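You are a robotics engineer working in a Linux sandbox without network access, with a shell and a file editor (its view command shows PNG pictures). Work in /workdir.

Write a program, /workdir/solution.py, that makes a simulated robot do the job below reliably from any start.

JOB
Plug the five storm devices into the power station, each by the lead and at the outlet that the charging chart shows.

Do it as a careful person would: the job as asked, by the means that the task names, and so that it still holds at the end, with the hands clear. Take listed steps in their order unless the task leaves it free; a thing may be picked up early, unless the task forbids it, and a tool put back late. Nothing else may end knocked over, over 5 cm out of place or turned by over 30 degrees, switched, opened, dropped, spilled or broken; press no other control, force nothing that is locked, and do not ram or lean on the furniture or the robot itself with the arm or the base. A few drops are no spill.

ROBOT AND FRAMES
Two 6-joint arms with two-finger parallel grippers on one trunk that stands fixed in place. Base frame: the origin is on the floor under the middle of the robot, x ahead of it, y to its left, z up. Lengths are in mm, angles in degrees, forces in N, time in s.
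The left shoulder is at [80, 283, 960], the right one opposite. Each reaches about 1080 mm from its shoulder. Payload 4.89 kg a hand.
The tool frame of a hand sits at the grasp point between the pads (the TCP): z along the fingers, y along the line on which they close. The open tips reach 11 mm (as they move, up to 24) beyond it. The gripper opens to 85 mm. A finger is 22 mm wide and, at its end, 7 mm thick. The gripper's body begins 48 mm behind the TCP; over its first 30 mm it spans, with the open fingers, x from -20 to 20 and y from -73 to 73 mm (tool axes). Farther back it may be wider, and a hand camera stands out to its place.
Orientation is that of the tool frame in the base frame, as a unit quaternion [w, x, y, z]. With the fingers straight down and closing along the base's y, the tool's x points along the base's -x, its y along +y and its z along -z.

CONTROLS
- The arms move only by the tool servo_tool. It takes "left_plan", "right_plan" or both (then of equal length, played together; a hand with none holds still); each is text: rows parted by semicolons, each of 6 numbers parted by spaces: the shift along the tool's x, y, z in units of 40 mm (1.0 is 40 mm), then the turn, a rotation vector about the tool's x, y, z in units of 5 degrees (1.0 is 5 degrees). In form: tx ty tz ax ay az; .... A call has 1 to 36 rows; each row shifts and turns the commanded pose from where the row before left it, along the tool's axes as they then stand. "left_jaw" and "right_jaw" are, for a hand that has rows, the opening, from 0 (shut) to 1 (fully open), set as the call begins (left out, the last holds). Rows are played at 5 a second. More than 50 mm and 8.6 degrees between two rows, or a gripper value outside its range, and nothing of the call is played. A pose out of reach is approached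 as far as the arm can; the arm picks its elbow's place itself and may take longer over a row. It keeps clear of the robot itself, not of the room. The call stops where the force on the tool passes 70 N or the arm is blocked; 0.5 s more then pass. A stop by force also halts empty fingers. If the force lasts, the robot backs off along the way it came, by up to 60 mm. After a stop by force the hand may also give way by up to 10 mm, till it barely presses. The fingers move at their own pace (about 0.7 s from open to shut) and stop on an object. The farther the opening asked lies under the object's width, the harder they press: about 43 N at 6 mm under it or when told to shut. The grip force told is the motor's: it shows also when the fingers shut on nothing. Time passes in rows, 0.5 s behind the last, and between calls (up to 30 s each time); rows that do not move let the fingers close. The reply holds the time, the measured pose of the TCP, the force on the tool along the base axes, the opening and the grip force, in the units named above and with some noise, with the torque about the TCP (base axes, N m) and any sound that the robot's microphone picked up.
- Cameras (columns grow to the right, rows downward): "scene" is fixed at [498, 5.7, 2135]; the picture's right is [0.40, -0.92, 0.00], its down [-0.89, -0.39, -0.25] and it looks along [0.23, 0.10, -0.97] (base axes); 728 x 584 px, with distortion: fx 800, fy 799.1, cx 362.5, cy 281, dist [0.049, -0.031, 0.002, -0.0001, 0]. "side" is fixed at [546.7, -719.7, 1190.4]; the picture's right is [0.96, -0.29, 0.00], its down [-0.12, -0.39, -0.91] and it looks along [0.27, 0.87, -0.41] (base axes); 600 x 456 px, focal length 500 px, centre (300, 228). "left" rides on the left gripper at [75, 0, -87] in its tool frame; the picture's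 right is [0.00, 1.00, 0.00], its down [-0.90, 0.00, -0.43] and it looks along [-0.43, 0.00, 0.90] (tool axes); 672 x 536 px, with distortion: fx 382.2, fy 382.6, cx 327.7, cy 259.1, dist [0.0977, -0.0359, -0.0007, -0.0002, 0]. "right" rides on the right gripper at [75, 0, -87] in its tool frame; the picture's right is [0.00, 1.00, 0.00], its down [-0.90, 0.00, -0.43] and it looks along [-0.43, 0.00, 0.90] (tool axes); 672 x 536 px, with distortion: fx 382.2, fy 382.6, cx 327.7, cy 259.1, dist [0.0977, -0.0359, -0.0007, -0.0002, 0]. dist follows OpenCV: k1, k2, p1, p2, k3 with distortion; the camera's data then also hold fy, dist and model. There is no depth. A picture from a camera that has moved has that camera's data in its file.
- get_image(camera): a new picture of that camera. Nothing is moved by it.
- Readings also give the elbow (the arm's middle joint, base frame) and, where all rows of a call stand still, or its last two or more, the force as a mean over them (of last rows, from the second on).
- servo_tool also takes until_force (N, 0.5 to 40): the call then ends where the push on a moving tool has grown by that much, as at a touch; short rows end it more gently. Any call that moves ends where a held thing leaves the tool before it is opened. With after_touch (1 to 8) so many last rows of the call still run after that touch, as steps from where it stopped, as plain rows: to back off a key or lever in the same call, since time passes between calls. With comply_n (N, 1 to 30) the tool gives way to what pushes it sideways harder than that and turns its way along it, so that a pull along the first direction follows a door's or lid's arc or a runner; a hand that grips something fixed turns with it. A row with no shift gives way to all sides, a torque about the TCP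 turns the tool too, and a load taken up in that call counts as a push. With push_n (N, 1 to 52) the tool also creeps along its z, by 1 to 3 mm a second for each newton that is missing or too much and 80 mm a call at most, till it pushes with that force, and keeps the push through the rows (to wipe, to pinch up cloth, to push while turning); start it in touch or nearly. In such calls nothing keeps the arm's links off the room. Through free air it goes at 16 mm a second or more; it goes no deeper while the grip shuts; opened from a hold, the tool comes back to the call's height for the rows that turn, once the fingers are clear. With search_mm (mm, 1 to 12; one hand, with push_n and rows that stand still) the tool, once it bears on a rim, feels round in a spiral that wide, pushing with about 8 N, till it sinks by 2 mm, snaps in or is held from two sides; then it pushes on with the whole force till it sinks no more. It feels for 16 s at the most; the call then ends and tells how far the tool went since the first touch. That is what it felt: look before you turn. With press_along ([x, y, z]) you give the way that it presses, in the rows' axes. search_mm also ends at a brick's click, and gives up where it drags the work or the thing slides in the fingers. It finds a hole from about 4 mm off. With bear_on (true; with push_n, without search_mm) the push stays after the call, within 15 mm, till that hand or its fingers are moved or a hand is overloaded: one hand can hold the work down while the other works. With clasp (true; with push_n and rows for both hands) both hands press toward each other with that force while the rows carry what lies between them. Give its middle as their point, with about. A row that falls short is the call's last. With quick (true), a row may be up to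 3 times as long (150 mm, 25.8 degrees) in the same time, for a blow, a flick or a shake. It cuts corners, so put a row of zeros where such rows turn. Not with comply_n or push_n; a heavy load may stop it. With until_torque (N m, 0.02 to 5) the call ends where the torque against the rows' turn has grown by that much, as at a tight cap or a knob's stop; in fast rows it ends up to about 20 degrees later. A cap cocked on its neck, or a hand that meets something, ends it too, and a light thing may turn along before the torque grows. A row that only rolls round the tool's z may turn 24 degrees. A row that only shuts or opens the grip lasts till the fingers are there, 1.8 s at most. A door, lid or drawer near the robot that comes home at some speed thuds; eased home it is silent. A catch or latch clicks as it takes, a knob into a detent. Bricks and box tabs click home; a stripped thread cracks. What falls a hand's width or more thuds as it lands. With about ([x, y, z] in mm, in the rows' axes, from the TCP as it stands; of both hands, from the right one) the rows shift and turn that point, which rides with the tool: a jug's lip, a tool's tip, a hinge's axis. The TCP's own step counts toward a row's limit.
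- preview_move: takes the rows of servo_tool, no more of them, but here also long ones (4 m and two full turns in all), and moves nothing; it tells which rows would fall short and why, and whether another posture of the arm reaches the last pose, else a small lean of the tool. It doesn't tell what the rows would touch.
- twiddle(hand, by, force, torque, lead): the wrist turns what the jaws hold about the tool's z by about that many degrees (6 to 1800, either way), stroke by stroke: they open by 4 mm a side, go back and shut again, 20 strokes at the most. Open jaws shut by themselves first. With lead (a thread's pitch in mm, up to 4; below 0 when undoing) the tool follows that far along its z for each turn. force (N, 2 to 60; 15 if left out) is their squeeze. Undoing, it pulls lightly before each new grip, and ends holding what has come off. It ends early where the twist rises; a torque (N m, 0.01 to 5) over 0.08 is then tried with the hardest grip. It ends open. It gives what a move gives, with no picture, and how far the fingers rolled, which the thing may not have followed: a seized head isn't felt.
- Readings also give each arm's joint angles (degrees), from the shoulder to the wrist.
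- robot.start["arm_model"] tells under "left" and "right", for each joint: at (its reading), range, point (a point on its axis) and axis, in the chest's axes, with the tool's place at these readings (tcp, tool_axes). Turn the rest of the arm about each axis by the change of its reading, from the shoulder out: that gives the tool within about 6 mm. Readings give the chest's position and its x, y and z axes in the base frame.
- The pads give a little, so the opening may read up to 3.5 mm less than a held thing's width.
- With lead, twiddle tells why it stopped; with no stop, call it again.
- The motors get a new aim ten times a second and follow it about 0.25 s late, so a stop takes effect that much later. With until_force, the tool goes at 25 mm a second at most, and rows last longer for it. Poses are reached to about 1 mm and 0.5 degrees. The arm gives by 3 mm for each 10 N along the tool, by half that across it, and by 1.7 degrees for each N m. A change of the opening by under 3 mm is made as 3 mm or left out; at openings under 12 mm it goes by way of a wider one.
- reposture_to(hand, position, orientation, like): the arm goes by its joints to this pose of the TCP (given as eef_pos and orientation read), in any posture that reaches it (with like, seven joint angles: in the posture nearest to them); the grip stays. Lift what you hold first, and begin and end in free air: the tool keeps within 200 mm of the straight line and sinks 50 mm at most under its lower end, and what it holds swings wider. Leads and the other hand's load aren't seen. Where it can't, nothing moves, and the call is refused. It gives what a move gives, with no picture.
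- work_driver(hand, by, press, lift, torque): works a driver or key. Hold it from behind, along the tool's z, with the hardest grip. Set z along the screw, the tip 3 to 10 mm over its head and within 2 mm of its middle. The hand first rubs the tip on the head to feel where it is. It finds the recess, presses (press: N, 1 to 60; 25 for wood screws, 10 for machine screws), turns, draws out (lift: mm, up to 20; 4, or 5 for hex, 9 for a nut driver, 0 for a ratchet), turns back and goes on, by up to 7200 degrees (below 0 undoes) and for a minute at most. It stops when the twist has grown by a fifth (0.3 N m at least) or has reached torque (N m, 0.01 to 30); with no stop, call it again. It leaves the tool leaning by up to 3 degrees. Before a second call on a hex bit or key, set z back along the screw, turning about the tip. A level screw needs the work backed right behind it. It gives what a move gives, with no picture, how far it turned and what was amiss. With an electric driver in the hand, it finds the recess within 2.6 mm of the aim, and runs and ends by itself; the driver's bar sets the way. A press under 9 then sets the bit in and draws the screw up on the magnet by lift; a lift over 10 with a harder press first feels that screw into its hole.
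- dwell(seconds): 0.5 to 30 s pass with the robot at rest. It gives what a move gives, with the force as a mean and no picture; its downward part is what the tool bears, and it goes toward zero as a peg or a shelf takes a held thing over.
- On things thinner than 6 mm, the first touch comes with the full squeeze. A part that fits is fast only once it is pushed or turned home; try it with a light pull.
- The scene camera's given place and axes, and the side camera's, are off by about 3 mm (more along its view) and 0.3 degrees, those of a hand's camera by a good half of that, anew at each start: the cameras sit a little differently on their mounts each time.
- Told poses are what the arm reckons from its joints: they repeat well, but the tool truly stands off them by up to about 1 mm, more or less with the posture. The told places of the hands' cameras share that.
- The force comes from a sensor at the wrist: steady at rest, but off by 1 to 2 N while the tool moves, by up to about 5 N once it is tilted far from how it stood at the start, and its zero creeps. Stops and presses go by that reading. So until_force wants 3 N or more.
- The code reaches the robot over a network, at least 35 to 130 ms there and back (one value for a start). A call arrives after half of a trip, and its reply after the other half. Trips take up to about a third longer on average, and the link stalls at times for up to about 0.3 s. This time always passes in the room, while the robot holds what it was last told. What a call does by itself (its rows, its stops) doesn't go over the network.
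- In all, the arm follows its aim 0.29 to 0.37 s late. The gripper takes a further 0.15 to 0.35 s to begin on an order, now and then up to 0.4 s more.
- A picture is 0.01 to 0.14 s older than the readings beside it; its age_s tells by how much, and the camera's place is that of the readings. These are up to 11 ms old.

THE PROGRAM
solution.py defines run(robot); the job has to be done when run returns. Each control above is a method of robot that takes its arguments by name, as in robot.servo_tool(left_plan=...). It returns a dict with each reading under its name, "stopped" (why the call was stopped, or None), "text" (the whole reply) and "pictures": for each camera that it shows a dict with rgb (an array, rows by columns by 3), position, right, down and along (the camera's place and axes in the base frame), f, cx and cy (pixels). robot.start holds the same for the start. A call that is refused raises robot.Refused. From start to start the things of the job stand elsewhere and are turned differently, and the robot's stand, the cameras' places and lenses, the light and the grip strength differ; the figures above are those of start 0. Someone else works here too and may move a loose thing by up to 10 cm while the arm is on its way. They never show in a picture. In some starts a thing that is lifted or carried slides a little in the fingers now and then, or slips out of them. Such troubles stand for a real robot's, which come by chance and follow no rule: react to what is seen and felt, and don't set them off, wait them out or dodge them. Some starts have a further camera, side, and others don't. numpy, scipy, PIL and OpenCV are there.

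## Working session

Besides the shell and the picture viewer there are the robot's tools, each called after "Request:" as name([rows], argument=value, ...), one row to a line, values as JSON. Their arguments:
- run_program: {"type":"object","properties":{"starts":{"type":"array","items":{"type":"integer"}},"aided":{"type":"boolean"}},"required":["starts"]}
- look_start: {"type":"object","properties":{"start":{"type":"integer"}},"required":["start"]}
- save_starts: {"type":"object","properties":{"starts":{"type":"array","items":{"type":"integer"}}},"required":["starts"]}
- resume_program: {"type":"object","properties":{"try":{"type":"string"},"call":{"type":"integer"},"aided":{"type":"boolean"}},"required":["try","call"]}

Start 0 reads:
t: 0.0
left_eef_pos: [669.3, 371.4, 1023.7]
left_orientation: [0.0, 0.0, 1.0, 0.0]
left_wrist_force: [0.0, 0.0, 0.0]
left_torque: [0.0, 0.0, 0.0]
left_opening: 85.3
left_grasp_force: 0.1
left_joint angles: [-8.1, 16.1, 0.0, 89.1, 105.2, 90.0, -8.1]
left_elbow: [178.0, 430.0, 1367.8]
right_eef_pos: [525.3, -195.9, 1110.8]
right_orientation: [0.001, 0.001, 1.0, 0.0]
right_wrist_force: [0.0, 0.0, 0.0]
right_torque: [0.0, 0.0, 0.0]
right_opening: 85.3
right_grasp_force: 0.1
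right_joint angles: [10.7, 1.0, 0.0, 93.7, 94.8, 90.0, 10.7]
right_elbow: [66.1, -412.0, 1384.9]
chest position: [0.1, 0.0, 960.1]
chest axes: [[1.0, -0.0002, 0.0], [0.0002, 1.0, 0.0], [0.0, 0.0, 1.0]]
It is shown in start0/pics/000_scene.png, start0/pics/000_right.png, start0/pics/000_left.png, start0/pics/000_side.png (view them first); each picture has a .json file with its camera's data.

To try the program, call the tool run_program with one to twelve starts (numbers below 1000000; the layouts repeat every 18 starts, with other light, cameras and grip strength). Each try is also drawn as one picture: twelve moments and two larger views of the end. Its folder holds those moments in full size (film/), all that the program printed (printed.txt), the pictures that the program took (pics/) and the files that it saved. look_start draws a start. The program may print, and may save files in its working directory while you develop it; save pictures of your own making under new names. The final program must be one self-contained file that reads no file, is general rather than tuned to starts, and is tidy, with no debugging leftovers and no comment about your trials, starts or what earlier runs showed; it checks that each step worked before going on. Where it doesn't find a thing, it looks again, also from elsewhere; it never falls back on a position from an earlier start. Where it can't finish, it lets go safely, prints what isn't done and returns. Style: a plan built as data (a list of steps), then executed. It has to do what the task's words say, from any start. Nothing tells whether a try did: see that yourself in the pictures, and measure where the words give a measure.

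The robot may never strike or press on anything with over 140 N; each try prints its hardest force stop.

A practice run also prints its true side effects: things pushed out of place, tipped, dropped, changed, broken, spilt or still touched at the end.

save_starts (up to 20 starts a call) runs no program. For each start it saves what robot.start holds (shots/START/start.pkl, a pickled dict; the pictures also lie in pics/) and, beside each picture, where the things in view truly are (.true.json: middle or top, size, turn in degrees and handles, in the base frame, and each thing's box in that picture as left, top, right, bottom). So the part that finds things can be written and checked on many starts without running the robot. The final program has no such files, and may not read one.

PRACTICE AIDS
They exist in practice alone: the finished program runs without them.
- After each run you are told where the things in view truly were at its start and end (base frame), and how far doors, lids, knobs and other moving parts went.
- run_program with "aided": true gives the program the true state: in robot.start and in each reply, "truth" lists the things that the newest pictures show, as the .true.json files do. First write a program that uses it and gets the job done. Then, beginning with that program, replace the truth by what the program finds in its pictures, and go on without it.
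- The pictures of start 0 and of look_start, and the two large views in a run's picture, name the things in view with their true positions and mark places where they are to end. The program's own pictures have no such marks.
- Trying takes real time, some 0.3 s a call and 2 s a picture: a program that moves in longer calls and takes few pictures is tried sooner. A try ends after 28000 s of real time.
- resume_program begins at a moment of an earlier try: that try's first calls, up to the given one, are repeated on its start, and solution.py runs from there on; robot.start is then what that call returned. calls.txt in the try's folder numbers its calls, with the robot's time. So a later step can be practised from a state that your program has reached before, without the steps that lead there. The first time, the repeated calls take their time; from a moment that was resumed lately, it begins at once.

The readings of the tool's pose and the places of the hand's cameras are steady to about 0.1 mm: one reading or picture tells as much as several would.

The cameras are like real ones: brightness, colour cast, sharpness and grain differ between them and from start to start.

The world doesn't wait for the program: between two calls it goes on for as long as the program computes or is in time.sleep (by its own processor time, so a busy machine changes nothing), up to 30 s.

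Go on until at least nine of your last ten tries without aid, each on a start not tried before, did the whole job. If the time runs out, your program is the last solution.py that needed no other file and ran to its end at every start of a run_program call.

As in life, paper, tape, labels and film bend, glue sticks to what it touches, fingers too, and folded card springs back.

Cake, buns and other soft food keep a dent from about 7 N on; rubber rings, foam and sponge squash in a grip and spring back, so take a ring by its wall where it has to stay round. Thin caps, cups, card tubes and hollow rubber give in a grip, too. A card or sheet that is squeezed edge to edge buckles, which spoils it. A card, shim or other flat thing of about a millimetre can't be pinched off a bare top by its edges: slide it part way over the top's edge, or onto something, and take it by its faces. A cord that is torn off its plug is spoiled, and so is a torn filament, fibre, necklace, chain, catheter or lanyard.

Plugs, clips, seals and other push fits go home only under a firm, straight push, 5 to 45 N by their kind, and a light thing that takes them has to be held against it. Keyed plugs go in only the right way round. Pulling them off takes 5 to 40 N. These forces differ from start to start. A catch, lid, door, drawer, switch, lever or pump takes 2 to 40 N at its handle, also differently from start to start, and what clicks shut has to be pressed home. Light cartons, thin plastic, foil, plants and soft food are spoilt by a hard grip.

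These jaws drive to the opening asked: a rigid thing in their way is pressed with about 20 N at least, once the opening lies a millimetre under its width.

```bash
cd /workdir; ls -laR . | head -50; cat start0/pics/*.json; nproc; free -g; python -V; pip list 2>/dev/null
```

```text
.:
total 16
drwxr-xr-x  4 agent agent 4096 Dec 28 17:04 .
drwxr-xr-x 22 root  root  4096 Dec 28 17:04 ..
drwxr-xr-x  2 agent agent 4096 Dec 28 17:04 pics
drwxr-xr-x  3 agent agent 4096 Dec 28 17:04 start0

./pics:
total 8
drwxr-xr-x 2 agent agent 4096 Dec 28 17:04 .
drwxr-xr-x 4 agent agent 4096 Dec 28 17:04 ..

./start0:
total 12
drwxr-xr-x 3 agent agent 4096 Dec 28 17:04 .
drwxr-xr-x 4 agent agent 4096 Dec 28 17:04 ..
drwxr-xr-x 2 agent agent 4096 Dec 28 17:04 pics

./start0/pics:
total 2064
drwxr-xr-x 2 agent agent   4096 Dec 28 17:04 .
drwxr-xr-x 3 agent agent   4096 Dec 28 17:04 ..
-rw-r--r-- 1 agent agent    274 Jan  1  1970 000_left.json
-rw-r--r-- 1 agent agent 533225 Jan  1  1970 000_left.png
-rw-r--r-- 1 agent agent    274 Jan  1  1970 000_right.json
-rw-r--r-- 1 agent agent 421314 Jan  1  1970 000_right.png
-rw-r--r-- 1 agent agent    270 Jan  1  1970 000_scene.json
-rw-r--r-- 1 agent agent 595331 Jan  1  1970 000_scene.png
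-rw-r--r-- 1 agent agent    196 Jan  1  1970 000_side.json
-rw-r--r-- 1 agent agent 532400 Jan  1  1970 000_side.png
{"position": [594.1, 371.7, 1109.6], "right": [0.0005, 1.0, 0.0002], "down": [0.9025, -0.0006, 0.4309], "along": [0.4309, -0.0001, -0.9025], "f": 382.2, "cx": 327.7, "cy": 259.1, "fy": 382.6, "dist": [0.0977, -0.0359, -0.0007, -0.0002, 0], "model": "radial", "age_s": 0.028}{"position": [449.8, -196.0, 1196.3], "right": [0.0011, 1.0, 0.0011], "down": [0.9019, -0.0015, 0.4319], "along": [0.4319, 0.0005, -0.9019], "f": 382.2, "cx": 327.7, "cy": 259.1, "fy": 382.6, "dist": [0.0977, -0.0359, -0.0007, -0.0002, 0], "model": "radial", "age_s": 0.039}{"position": [498.0, 5.7, 2135.0], "right": [0.3981, -0.9174, 0.0], "down": [-0.8887, -0.3856, -0.2482], "along": [0.2277, 0.0988, -0.9687], "f": 800.0, "cx": 362.5, "cy": 281.0, "fy": 799.1, "dist": [0.049, -0.031, 0.002, -0.0001, 0], "model": "radial", "age_s": 0.092}{"position": [546.7, -719.7, 1190.4], "right": [0.9569, -0.2903, 0.0], "down": [-0.1177, -0.388, -0.9141], "along": [0.2654, 0.8747, -0.4055], "f": 499.8, "cx": 300.0, "cy": 228.0, "age_s": 0.075}2
               total        used        free      shared  buff/cache   available
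Mem:               3           0           3           0           0           3
Swap:              0           0           0
Python 3.13.15
```

View /workdir/start0/pics/000_scene.png

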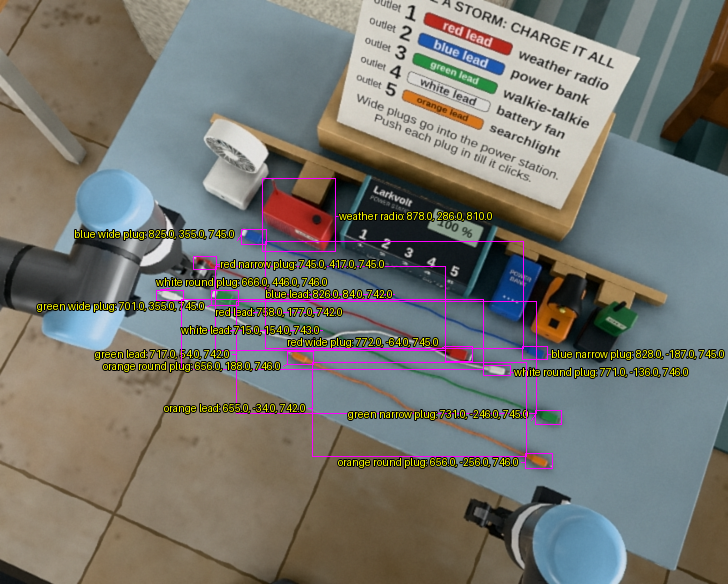

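View /workdir/start0/pics/000_right.png

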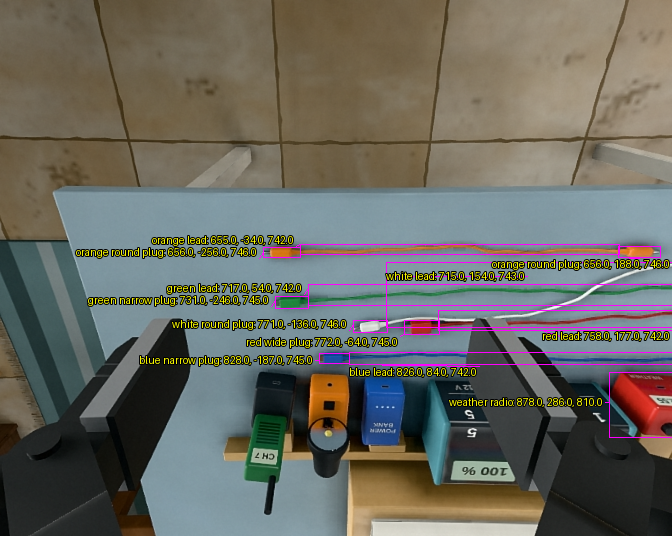

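View /workdir/start0/pics/000_left.png

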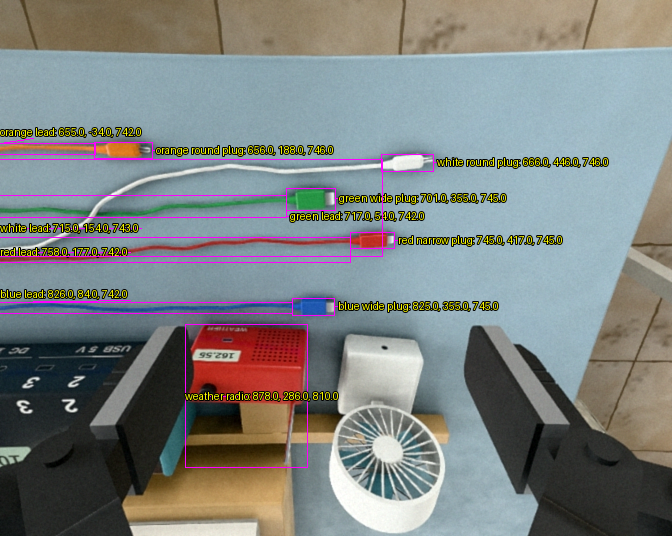

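View /workdir/start0/pics/000_side.png

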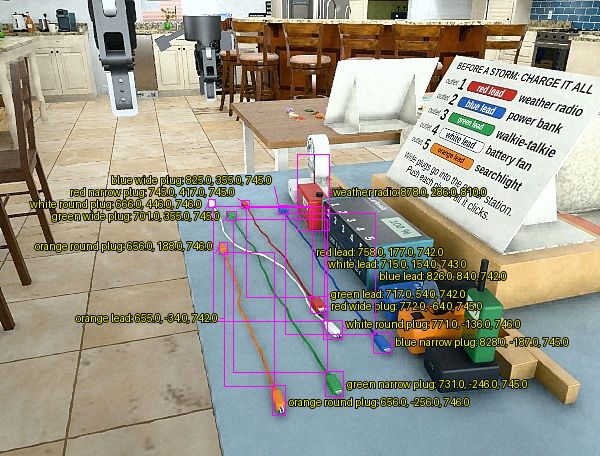

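Request:
save_starts(starts=[0,1,2,3,4,5,6,7,8,9,10,11,12,13,14,15,16,17])

```text
shots/0: start.pkl, pics/000_scene.true.json, pics/000_right.true.json, pics/000_left.true.json, pics/000_side.true.json
shots/1: start.pkl, pics/000_scene.true.json, pics/000_right.true.json, pics/000_left.true.json, pics/000_side.true.json
shots/2: start.pkl, pics/000_scene.true.json, pics/000_right.true.json, pics/000_left.true.json, pics/000_side.true.json
shots/3: start.pkl, pics/000_scene.true.json, pics/000_right.true.json, pics/000_left.true.json, pics/000_side.true.json
shots/4: start.pkl, pics/000_scene.true.json, pics/000_right.true.json, pics/000_left.true.json, pics/000_side.true.json
shots/5: start.pkl, pics/000_scene.true.json, pics/000_right.true.json, pics/000_left.true.json, pics/000_side.true.json
shots/6: start.pkl, pics/000_scene.true.json, pics/000_right.true.json, pics/000_left.true.json, pics/000_side.true.json
shots/7: start.pkl, pics/000_scene.true.json, pics/000_right.true.json, pics/000_left.true.json, pics/000_side.true.json
shots/8: start.pkl, pics/000_scene.true.json, pics/000_right.true.json, pics/000_left.true.json, pics/000_side.true.json
shots/9: start.pkl, pics/000_scene.true.json, pics/000_right.true.json, pics/000_left.true.json, pics/000_side.true.json
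shots/10: start.pkl, pics/000_scene.true.json, pics/000_right.true.json, pics/000_left.true.json, pics/000_side.true.json
shots/11: start.pkl, pics/000_scene.true.json, pics/000_right.true.json, pics/000_left.true.json, pics/000_side.true.json
shots/12: start.pkl, pics/000_scene.true.json, pics/000_right.true.json, pics/000_left.true.json, pics/000_side.true.json
shots/13: start.pkl, pics/000_scene.true.json, pics/000_right.true.json, pics/000_left.true.json, pics/000_side.true.json
shots/14: start.pkl, pics/000_scene.true.json, pics/000_right.true.json, pics/000_left.true.json, pics/000_side.true.json
shots/15: start.pkl, pics/000_scene.true.json, pics/000_right.true.json, pics/000_left.true.json, pics/000_side.true.json
shots/16: start.pkl, pics/000_scene.true.json, pics/000_right.true.json, pics/000_left.true.json, pics/000_side.true.json
shots/17: start.pkl, pics/000_scene.true.json, pics/000_right.true.json, pics/000_left.true.json, pics/000_side.true.json
```

```bash
cd /workdir; ls -R shots/0 shots/1; cat shots/0/pics/000_scene.true.json; echo; python -c "
import pickle
d=pickle.load(open('shots/0/start.pkl','rb'))
for k,v in d.items():
    if k=='pictures':
        for c,p in v.items():
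            print(c,{a:(b if a!='rgb' else b.shape) for a,b in p.items()})
    else: print(k,repr(v))
"; python -c "
import cv2,scipy,numpy,PIL;print(cv2.__version__,scipy.__version__,numpy.__version__,PIL.__version__)"; python -c "import matplotlib" ; python -c "import torch"; python -c "import sklearn"; python -c "import mujoco"; which gcc g++; fc-list | head
```

```text
shots/0:
pics
start.pkl

shots/0/pics:
000_left.json
000_left.png
000_left.true.json
000_right.json
000_right.png
000_right.true.json
000_scene.json
000_scene.png
000_scene.true.json
000_side.json
000_side.png
000_side.true.json

shots/1:
pics
start.pkl

shots/1/pics:
000_left.json
000_left.png
000_left.true.json
000_right.json
000_right.png
000_right.true.json
000_scene.json
000_scene.png
000_scene.true.json
000_side.json
000_side.png
000_side.true.json
{"time_s": 0.0, "things": [{"name": "red lead", "centre": [758.0, 177.0, 742.0], "corners": [[770.0, -43.0, 745.0], [746.0, 396.0, 745.0], [746.0, 396.0, 745.0], [770.0, -43.0, 745.0]], "top_z": 745.0, "box": [215, 266, 445, 350]}, {"name": "red wide plug", "centre": [772.0, -64.0, 745.0], "size": [18.0, 11.0, 47.0], "yaw": -176.0, "tilt": 90, "foot_top_z": [740.0, 751.0], "box": [445, 346, 472, 361]}, {"name": "red narrow plug", "centre": [745.0, 417.0, 745.0], "size": [14.0, 10.0, 44.0], "yaw": 3.0, "tilt": 90, "foot_top_z": [740.0, 750.0], "box": [193, 256, 216, 269]}, {"name": "blue lead", "centre": [826.0, 84.0, 742.0], "corners": [[827.0, -166.0, 745.0], [825.0, 334.0, 745.0], [825.0, 334.0, 745.0], [827.0, -166.0, 745.0]], "top_z": 745.0, "box": [265, 241, 523, 348]}, {"name": "blue wide plug", "centre": [825.0, 355.0, 745.0], "size": [18.0, 11.0, 47.0], "yaw": 0.0, "tilt": 90, "foot_top_z": [740.0, 751.0], "box": [241, 229, 266, 244]}, {"name":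 "blue narrow plug", "centre": [828.0, -187.0, 745.0], "size": [14.0, 10.0, 44.0], "yaw": -180.0, "tilt": 90, "foot_top_z": [740.0, 750.0], "box": [522, 346, 547, 359]}, {"name": "green lead", "centre": [717.0, 54.0, 742.0], "corners": [[730.0, -226.0, 745.0], [702.0, 333.0, 745.0], [702.0, 333.0, 745.0], [730.0, -226.0, 745.0]], "top_z": 745.0, "box": [236, 301, 536, 413]}, {"name": "green wide plug", "centre": [701.0, 355.0, 745.0], "size": [18.0, 11.0, 47.0], "yaw": 3.0, "tilt": 90, "foot_top_z": [740.0, 751.0], "box": [211, 290, 238, 305]}, {"name": "green narrow plug", "centre": [731.0, -246.0, 745.0], "size": [14.0, 10.0, 44.0], "yaw": -177.0, "tilt": 90, "foot_top_z": [740.0, 750.0], "box": [535, 410, 561, 424]}, {"name": "white lead", "centre": [715.0, 154.0, 743.0], "corners": [[767.0, -115.0, 746.0], [669.0, 424.0, 746.0], [669.0, 424.0, 746.0], [767.0, -115.0, 746.0]], "top_z": 746.0, "box": [181, 299, 483, 369]}, {"name": "white round plug", "centre": [771.0, -136.0, 746.0], "size": [12.0, 12.0, 48.0], "yaw": -169.0, "tilt": 90, "foot_top_z": [740.0, 752.0], "box": [483, 365, 510, 375]}, {"name": "white round plug", "centre": [666.0, 446.0, 746.0], "size": [12.0, 12.0, 48.0], "yaw": 6.0, "tilt": 90, "foot_top_z": [740.0, 752.0], "box": [156, 290, 183, 300]}, {"name": "orange lead", "centre": [655.0, -34.0, 742.0], "corners": [[656.0, -234.0, 746.0], [656.0, 166.0, 746.0], [656.0, 166.0, 746.0], [656.0, -234.0, 746.0]], "top_z": 746.0, "box": [312, 362, 526, 456]}, {"name": "orange round plug", "centre": [656.0, 188.0, 746.0], "size": [12.0, 12.0, 48.0], "yaw": 0.0, "tilt": 90, "foot_top_z": [740.0, 752.0], "box": [287, 351, 313, 364]}, {"name": "orange round plug", "centre": [656.0, -256.0, 746.0], "size": [12.0, 12.0, 48.0], "yaw": 180.0, "tilt": 90, "foot_top_z":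 [740.0, 752.0], "box": [525, 453, 552, 468]}, {"name": "weather radio", "centre": [878.0, 286.0, 810.0], "size": [120.0, 50.0, 140.0], "yaw": -94.0, "tilt": 0, "foot_top_z": [740.0, 880.0], "box": [262, 178, 335, 251]}]}
stopped None
text 't: 0.0\nleft_eef_pos: [669.3, 371.4, 1023.7]\nleft_orientation: [0.0, 0.0, 1.0, 0.0]\nleft_wrist_force: [0.0, 0.0, 0.0]\nleft_torque: [0.0, 0.0, 0.0]\nleft_opening: 85.3\nleft_grasp_force: 0.1\nleft_joint angles: [-8.1, 16.1, 0.0, 89.1, 105.2, 90.0, -8.1]\nleft_elbow: [178.0, 430.0, 1367.8]\nright_eef_pos: [525.3, -195.9, 1110.8]\nright_orientation: [0.001, 0.001, 1.0, 0.0]\nright_wrist_force: [0.0, 0.0, 0.0]\nright_torque: [0.0, 0.0, 0.0]\nright_opening: 85.3\nright_grasp_force: 0.1\nright_joint angles: [10.7, 1.0, 0.0, 93.7, 94.8, 90.0, 10.7]\nright_elbow: [66.1, -412.0, 1384.9]\nchest position: [0.1, 0.0, 960.1]\nchest axes: [[1.0, -0.0002, 0.0], [0.0002, 1.0, 0.0], [0.0, 0.0, 1.0]]'
t 0.0
left_eef_pos [669.3, 371.4, 1023.7]
left_orientation [0.0, 0.0, 1.0, 0.0]
left_wrist_force [0.0, 0.0, 0.0]
left_torque [0.0, 0.0, 0.0]
left_opening 85.3
left_grasp_force 0.1
left_joint angles [-8.1, 16.1, 0.0, 89.1, 105.2, 90.0, -8.1]
left_elbow [178.0, 430.0, 1367.8]
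right_eef_pos [525.3, -195.9, 1110.8]
right_orientation [0.001, 0.001, 1.0, 0.0]
right_wrist_force [0.0, 0.0, 0.0]
right_torque [0.0, 0.0, 0.0]
right_opening 85.3
right_grasp_force 0.1
right_joint angles [10.7, 1.0, 0.0, 93.7, 94.8, 90.0, 10.7]
right_elbow [66.1, -412.0, 1384.9]
chest position [0.1, 0.0, 960.1]
chest axes [[1.0, -0.0002, 0.0], [0.0002, 1.0, 0.0], [0.0, 0.0, 1.0]]
scene {'position': array([ 498. ,    5.7, 2135. ]), 'right': array([ 0.3981, -0.9174,  0.    ]), 'down': array([-0.8887, -0.3856, -0.2482]), 'along': array([ 0.2277,  0.0988, -0.9687]), 'f': 800.0, 'cx': 362.5, 'cy': 281.0, 'fy': 799.1, 'dist': array([ 0.049 , -0.031 ,  0.002 , -0.0001,  0.    ]), 'model': 'radial', 'age_s': 0.092, 'rgb': (584, 728, 3)}
right {'position': array([ 449.8, -196. , 1196.3]), 'right': array([0.0011, 1.    , 0.0011]), 'down': array([ 0.9019, -0.0015,  0.4319]), 'along': array([ 4.319e-01,  5.000e-04, -9.019e-01]), 'f': 382.2, 'cx': 327.7, 'cy': 259.1, 'fy': 382.6, 'dist': array([ 0.0977, -0.0359, -0.0007, -0.0002,  0.    ]), 'model': 'radial', 'age_s': 0.039, 'rgb': (536, 672, 3)}
left {'position': array([ 594.1,  371.7, 1109.6]), 'right': array([5.e-04, 1.e+00, 2.e-04]), 'down': array([ 9.025e-01, -6.000e-04,  4.309e-01]), 'along': array([ 4.309e-01, -1.000e-04, -9.025e-01]), 'f': 382.2, 'cx': 327.7, 'cy': 259.1, 'fy': 382.6, 'dist': array([ 0.0977, -0.0359, -0.0007, -0.0002,  0.    ]), 'model': 'radial', 'age_s': 0.028, 'rgb': (536, 672, 3)}
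side {'position': array([ 546.7, -719.7, 1190.4]), 'right': array([ 0.9569, -0.2903,  0.    ]), 'down': array([-0.1177, -0.388 , -0.9141]), 'along': array([ 0.2654,  0.8747, -0.4055]), 'f': 499.8, 'cx': 300.0, 'cy': 228.0, 'age_s': 0.075, 'rgb': (456, 600, 3)}
arm_model {'left': {'at': [-8.13, 16.11, 0.0, 89.07, 105.17, 90.0, -8.14], 'range': [[-170.0, 170.0], [-95.0, 112.0], [0.0, 0.0], [2.0, 164.0], [-66.0, 273.0], [-170.0, 170.0], [-175.0, 175.0]], 'point': [[60.0, 420.0, 0.0], [79.5, 283.4, 0.0], [79.5, 283.4, 0.0], [177.7, 429.7, 408.3], [552.3, 483.3, 305.6], [570.2, 357.5, 305.6], [669.2, 371.7, 205.6]], 'axis': [[0.0, 0.0, -1.0], [-0.1414, 0.9899, 0.0], [0.0, 0.0, 0.0], [-0.1414, 0.9899, 0.0], [0.1414, -0.9899, 0.0], [0.9899, 0.1414, -0.0002], [0.0002, 0.0, 1.0]], 'slides': [False, False, False, False, False, False, False], 'tcp': [669.2, 371.7, 63.6], 'tool_axes': [[-1.0, 0.0002, 0.0002], [0.0002, 1.0, 0.0], [-0.0002, 0.0, -1.0]]}, 'right': {'at': [10.68, 1.03, 0.0, 93.68, 94.77, 89.97, 10.72], 'range': [[-170.0, 170.0], [-95.0, 112.0], [0.0, 0.0], [2.0, 164.0], [-66.0, 273.0], [-170.0, 170.0], [-175.0, 175.0]], 'point': [[60.0, -420.0, 0.0], [34.4, -284.4, 0.0], [34.4, -284.4, 0.0], [66.2, -411.7, 424.9], [450.1, -339.3, 392.8], [426.6, -214.5, 392.8], [525.0, -195.9, 292.9]], 'axis': [[0.0, 0.0, 1.0], [-0.1853, 0.9827, 0.0], [0.0, 0.0, 0.0], [-0.1853, 0.9827, 0.0], [0.1853, -0.9827, 0.0], [-0.9827, -0.1853, -0.001], [0.0009, 0.0007, -1.0]], 'slides': [False, False, False, False, False, False, False], 'tcp': [525.1, -195.8, 150.8], 'tool_axes': [[-1.0, 0.0007, -0.0009], [0.0007, 1.0, 0.0007], [0.0009, 0.0007, -1.0]]}}
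4.12.0 1.16.1 2.3.5 12.3.0Traceback (most recent call last):
  File "<string>", line 1, in <module>
    import matplotlib
ModuleNotFoundError: No module named 'matplotlib'
Traceback (most recent call last):
  File "<string>", line 1, in <module>
    import torch
ModuleNotFoundError: No module named 'torch'
Traceback (most recent call last):
  File "<string>", line 1, in <module>
    import sklearn
ModuleNotFoundError: No module named 'sklearn'
which: no gcc in (/usr/local/sbin:/usr/local/bin:/usr/sbin:/usr/bin:/sbin:/bin)
which: no g++ in (/usr/local/sbin:/usr/local/bin:/usr/sbin:/usr/bin:/sbin:/bin)
bash: fc-list: command not found
```

```bash
cd /workdir; mkdir -p v; cat > mont.py <<'E'
import cv2,numpy as np,sys
def mont(ims,cols,scale=1.0,labels=None):
    ims=[cv2.resize(i,None,fx=scale,fy=scale,interpolation=cv2.INTER_AREA if scale<1 else cv2.INTER_CUBIC) if scale!=1 else i.copy() for i in ims]
    h=max(i.shape[0] for i in ims);w=max(i.shape[1] for i in ims)
    rows=(len(ims)+cols-1)//cols
    o=np.zeros((rows*h,cols*w,3),np.uint8)
    for k,i in enumerate(ims):
        if labels: cv2.putText(i,str(labels[k]),(4,18),0,0.6,(0,255,255),2)
        o[k//cols*h:k//cols*h+i.shape[0],k%cols*w:k%cols*w+i.shape[1]]=i
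    return o
E
python -c "
from mont import *
for g in range(3):
    ims=[cv2.imread(f'shots/{s}/pics/000_scene.png') for s in range(g*6,g*6+6)]
    cv2.imwrite(f'v/scene{g}.png',mont(ims,3,0.9,list(range(g*6,g*6+6))))
"
```

```text
(no output)
```

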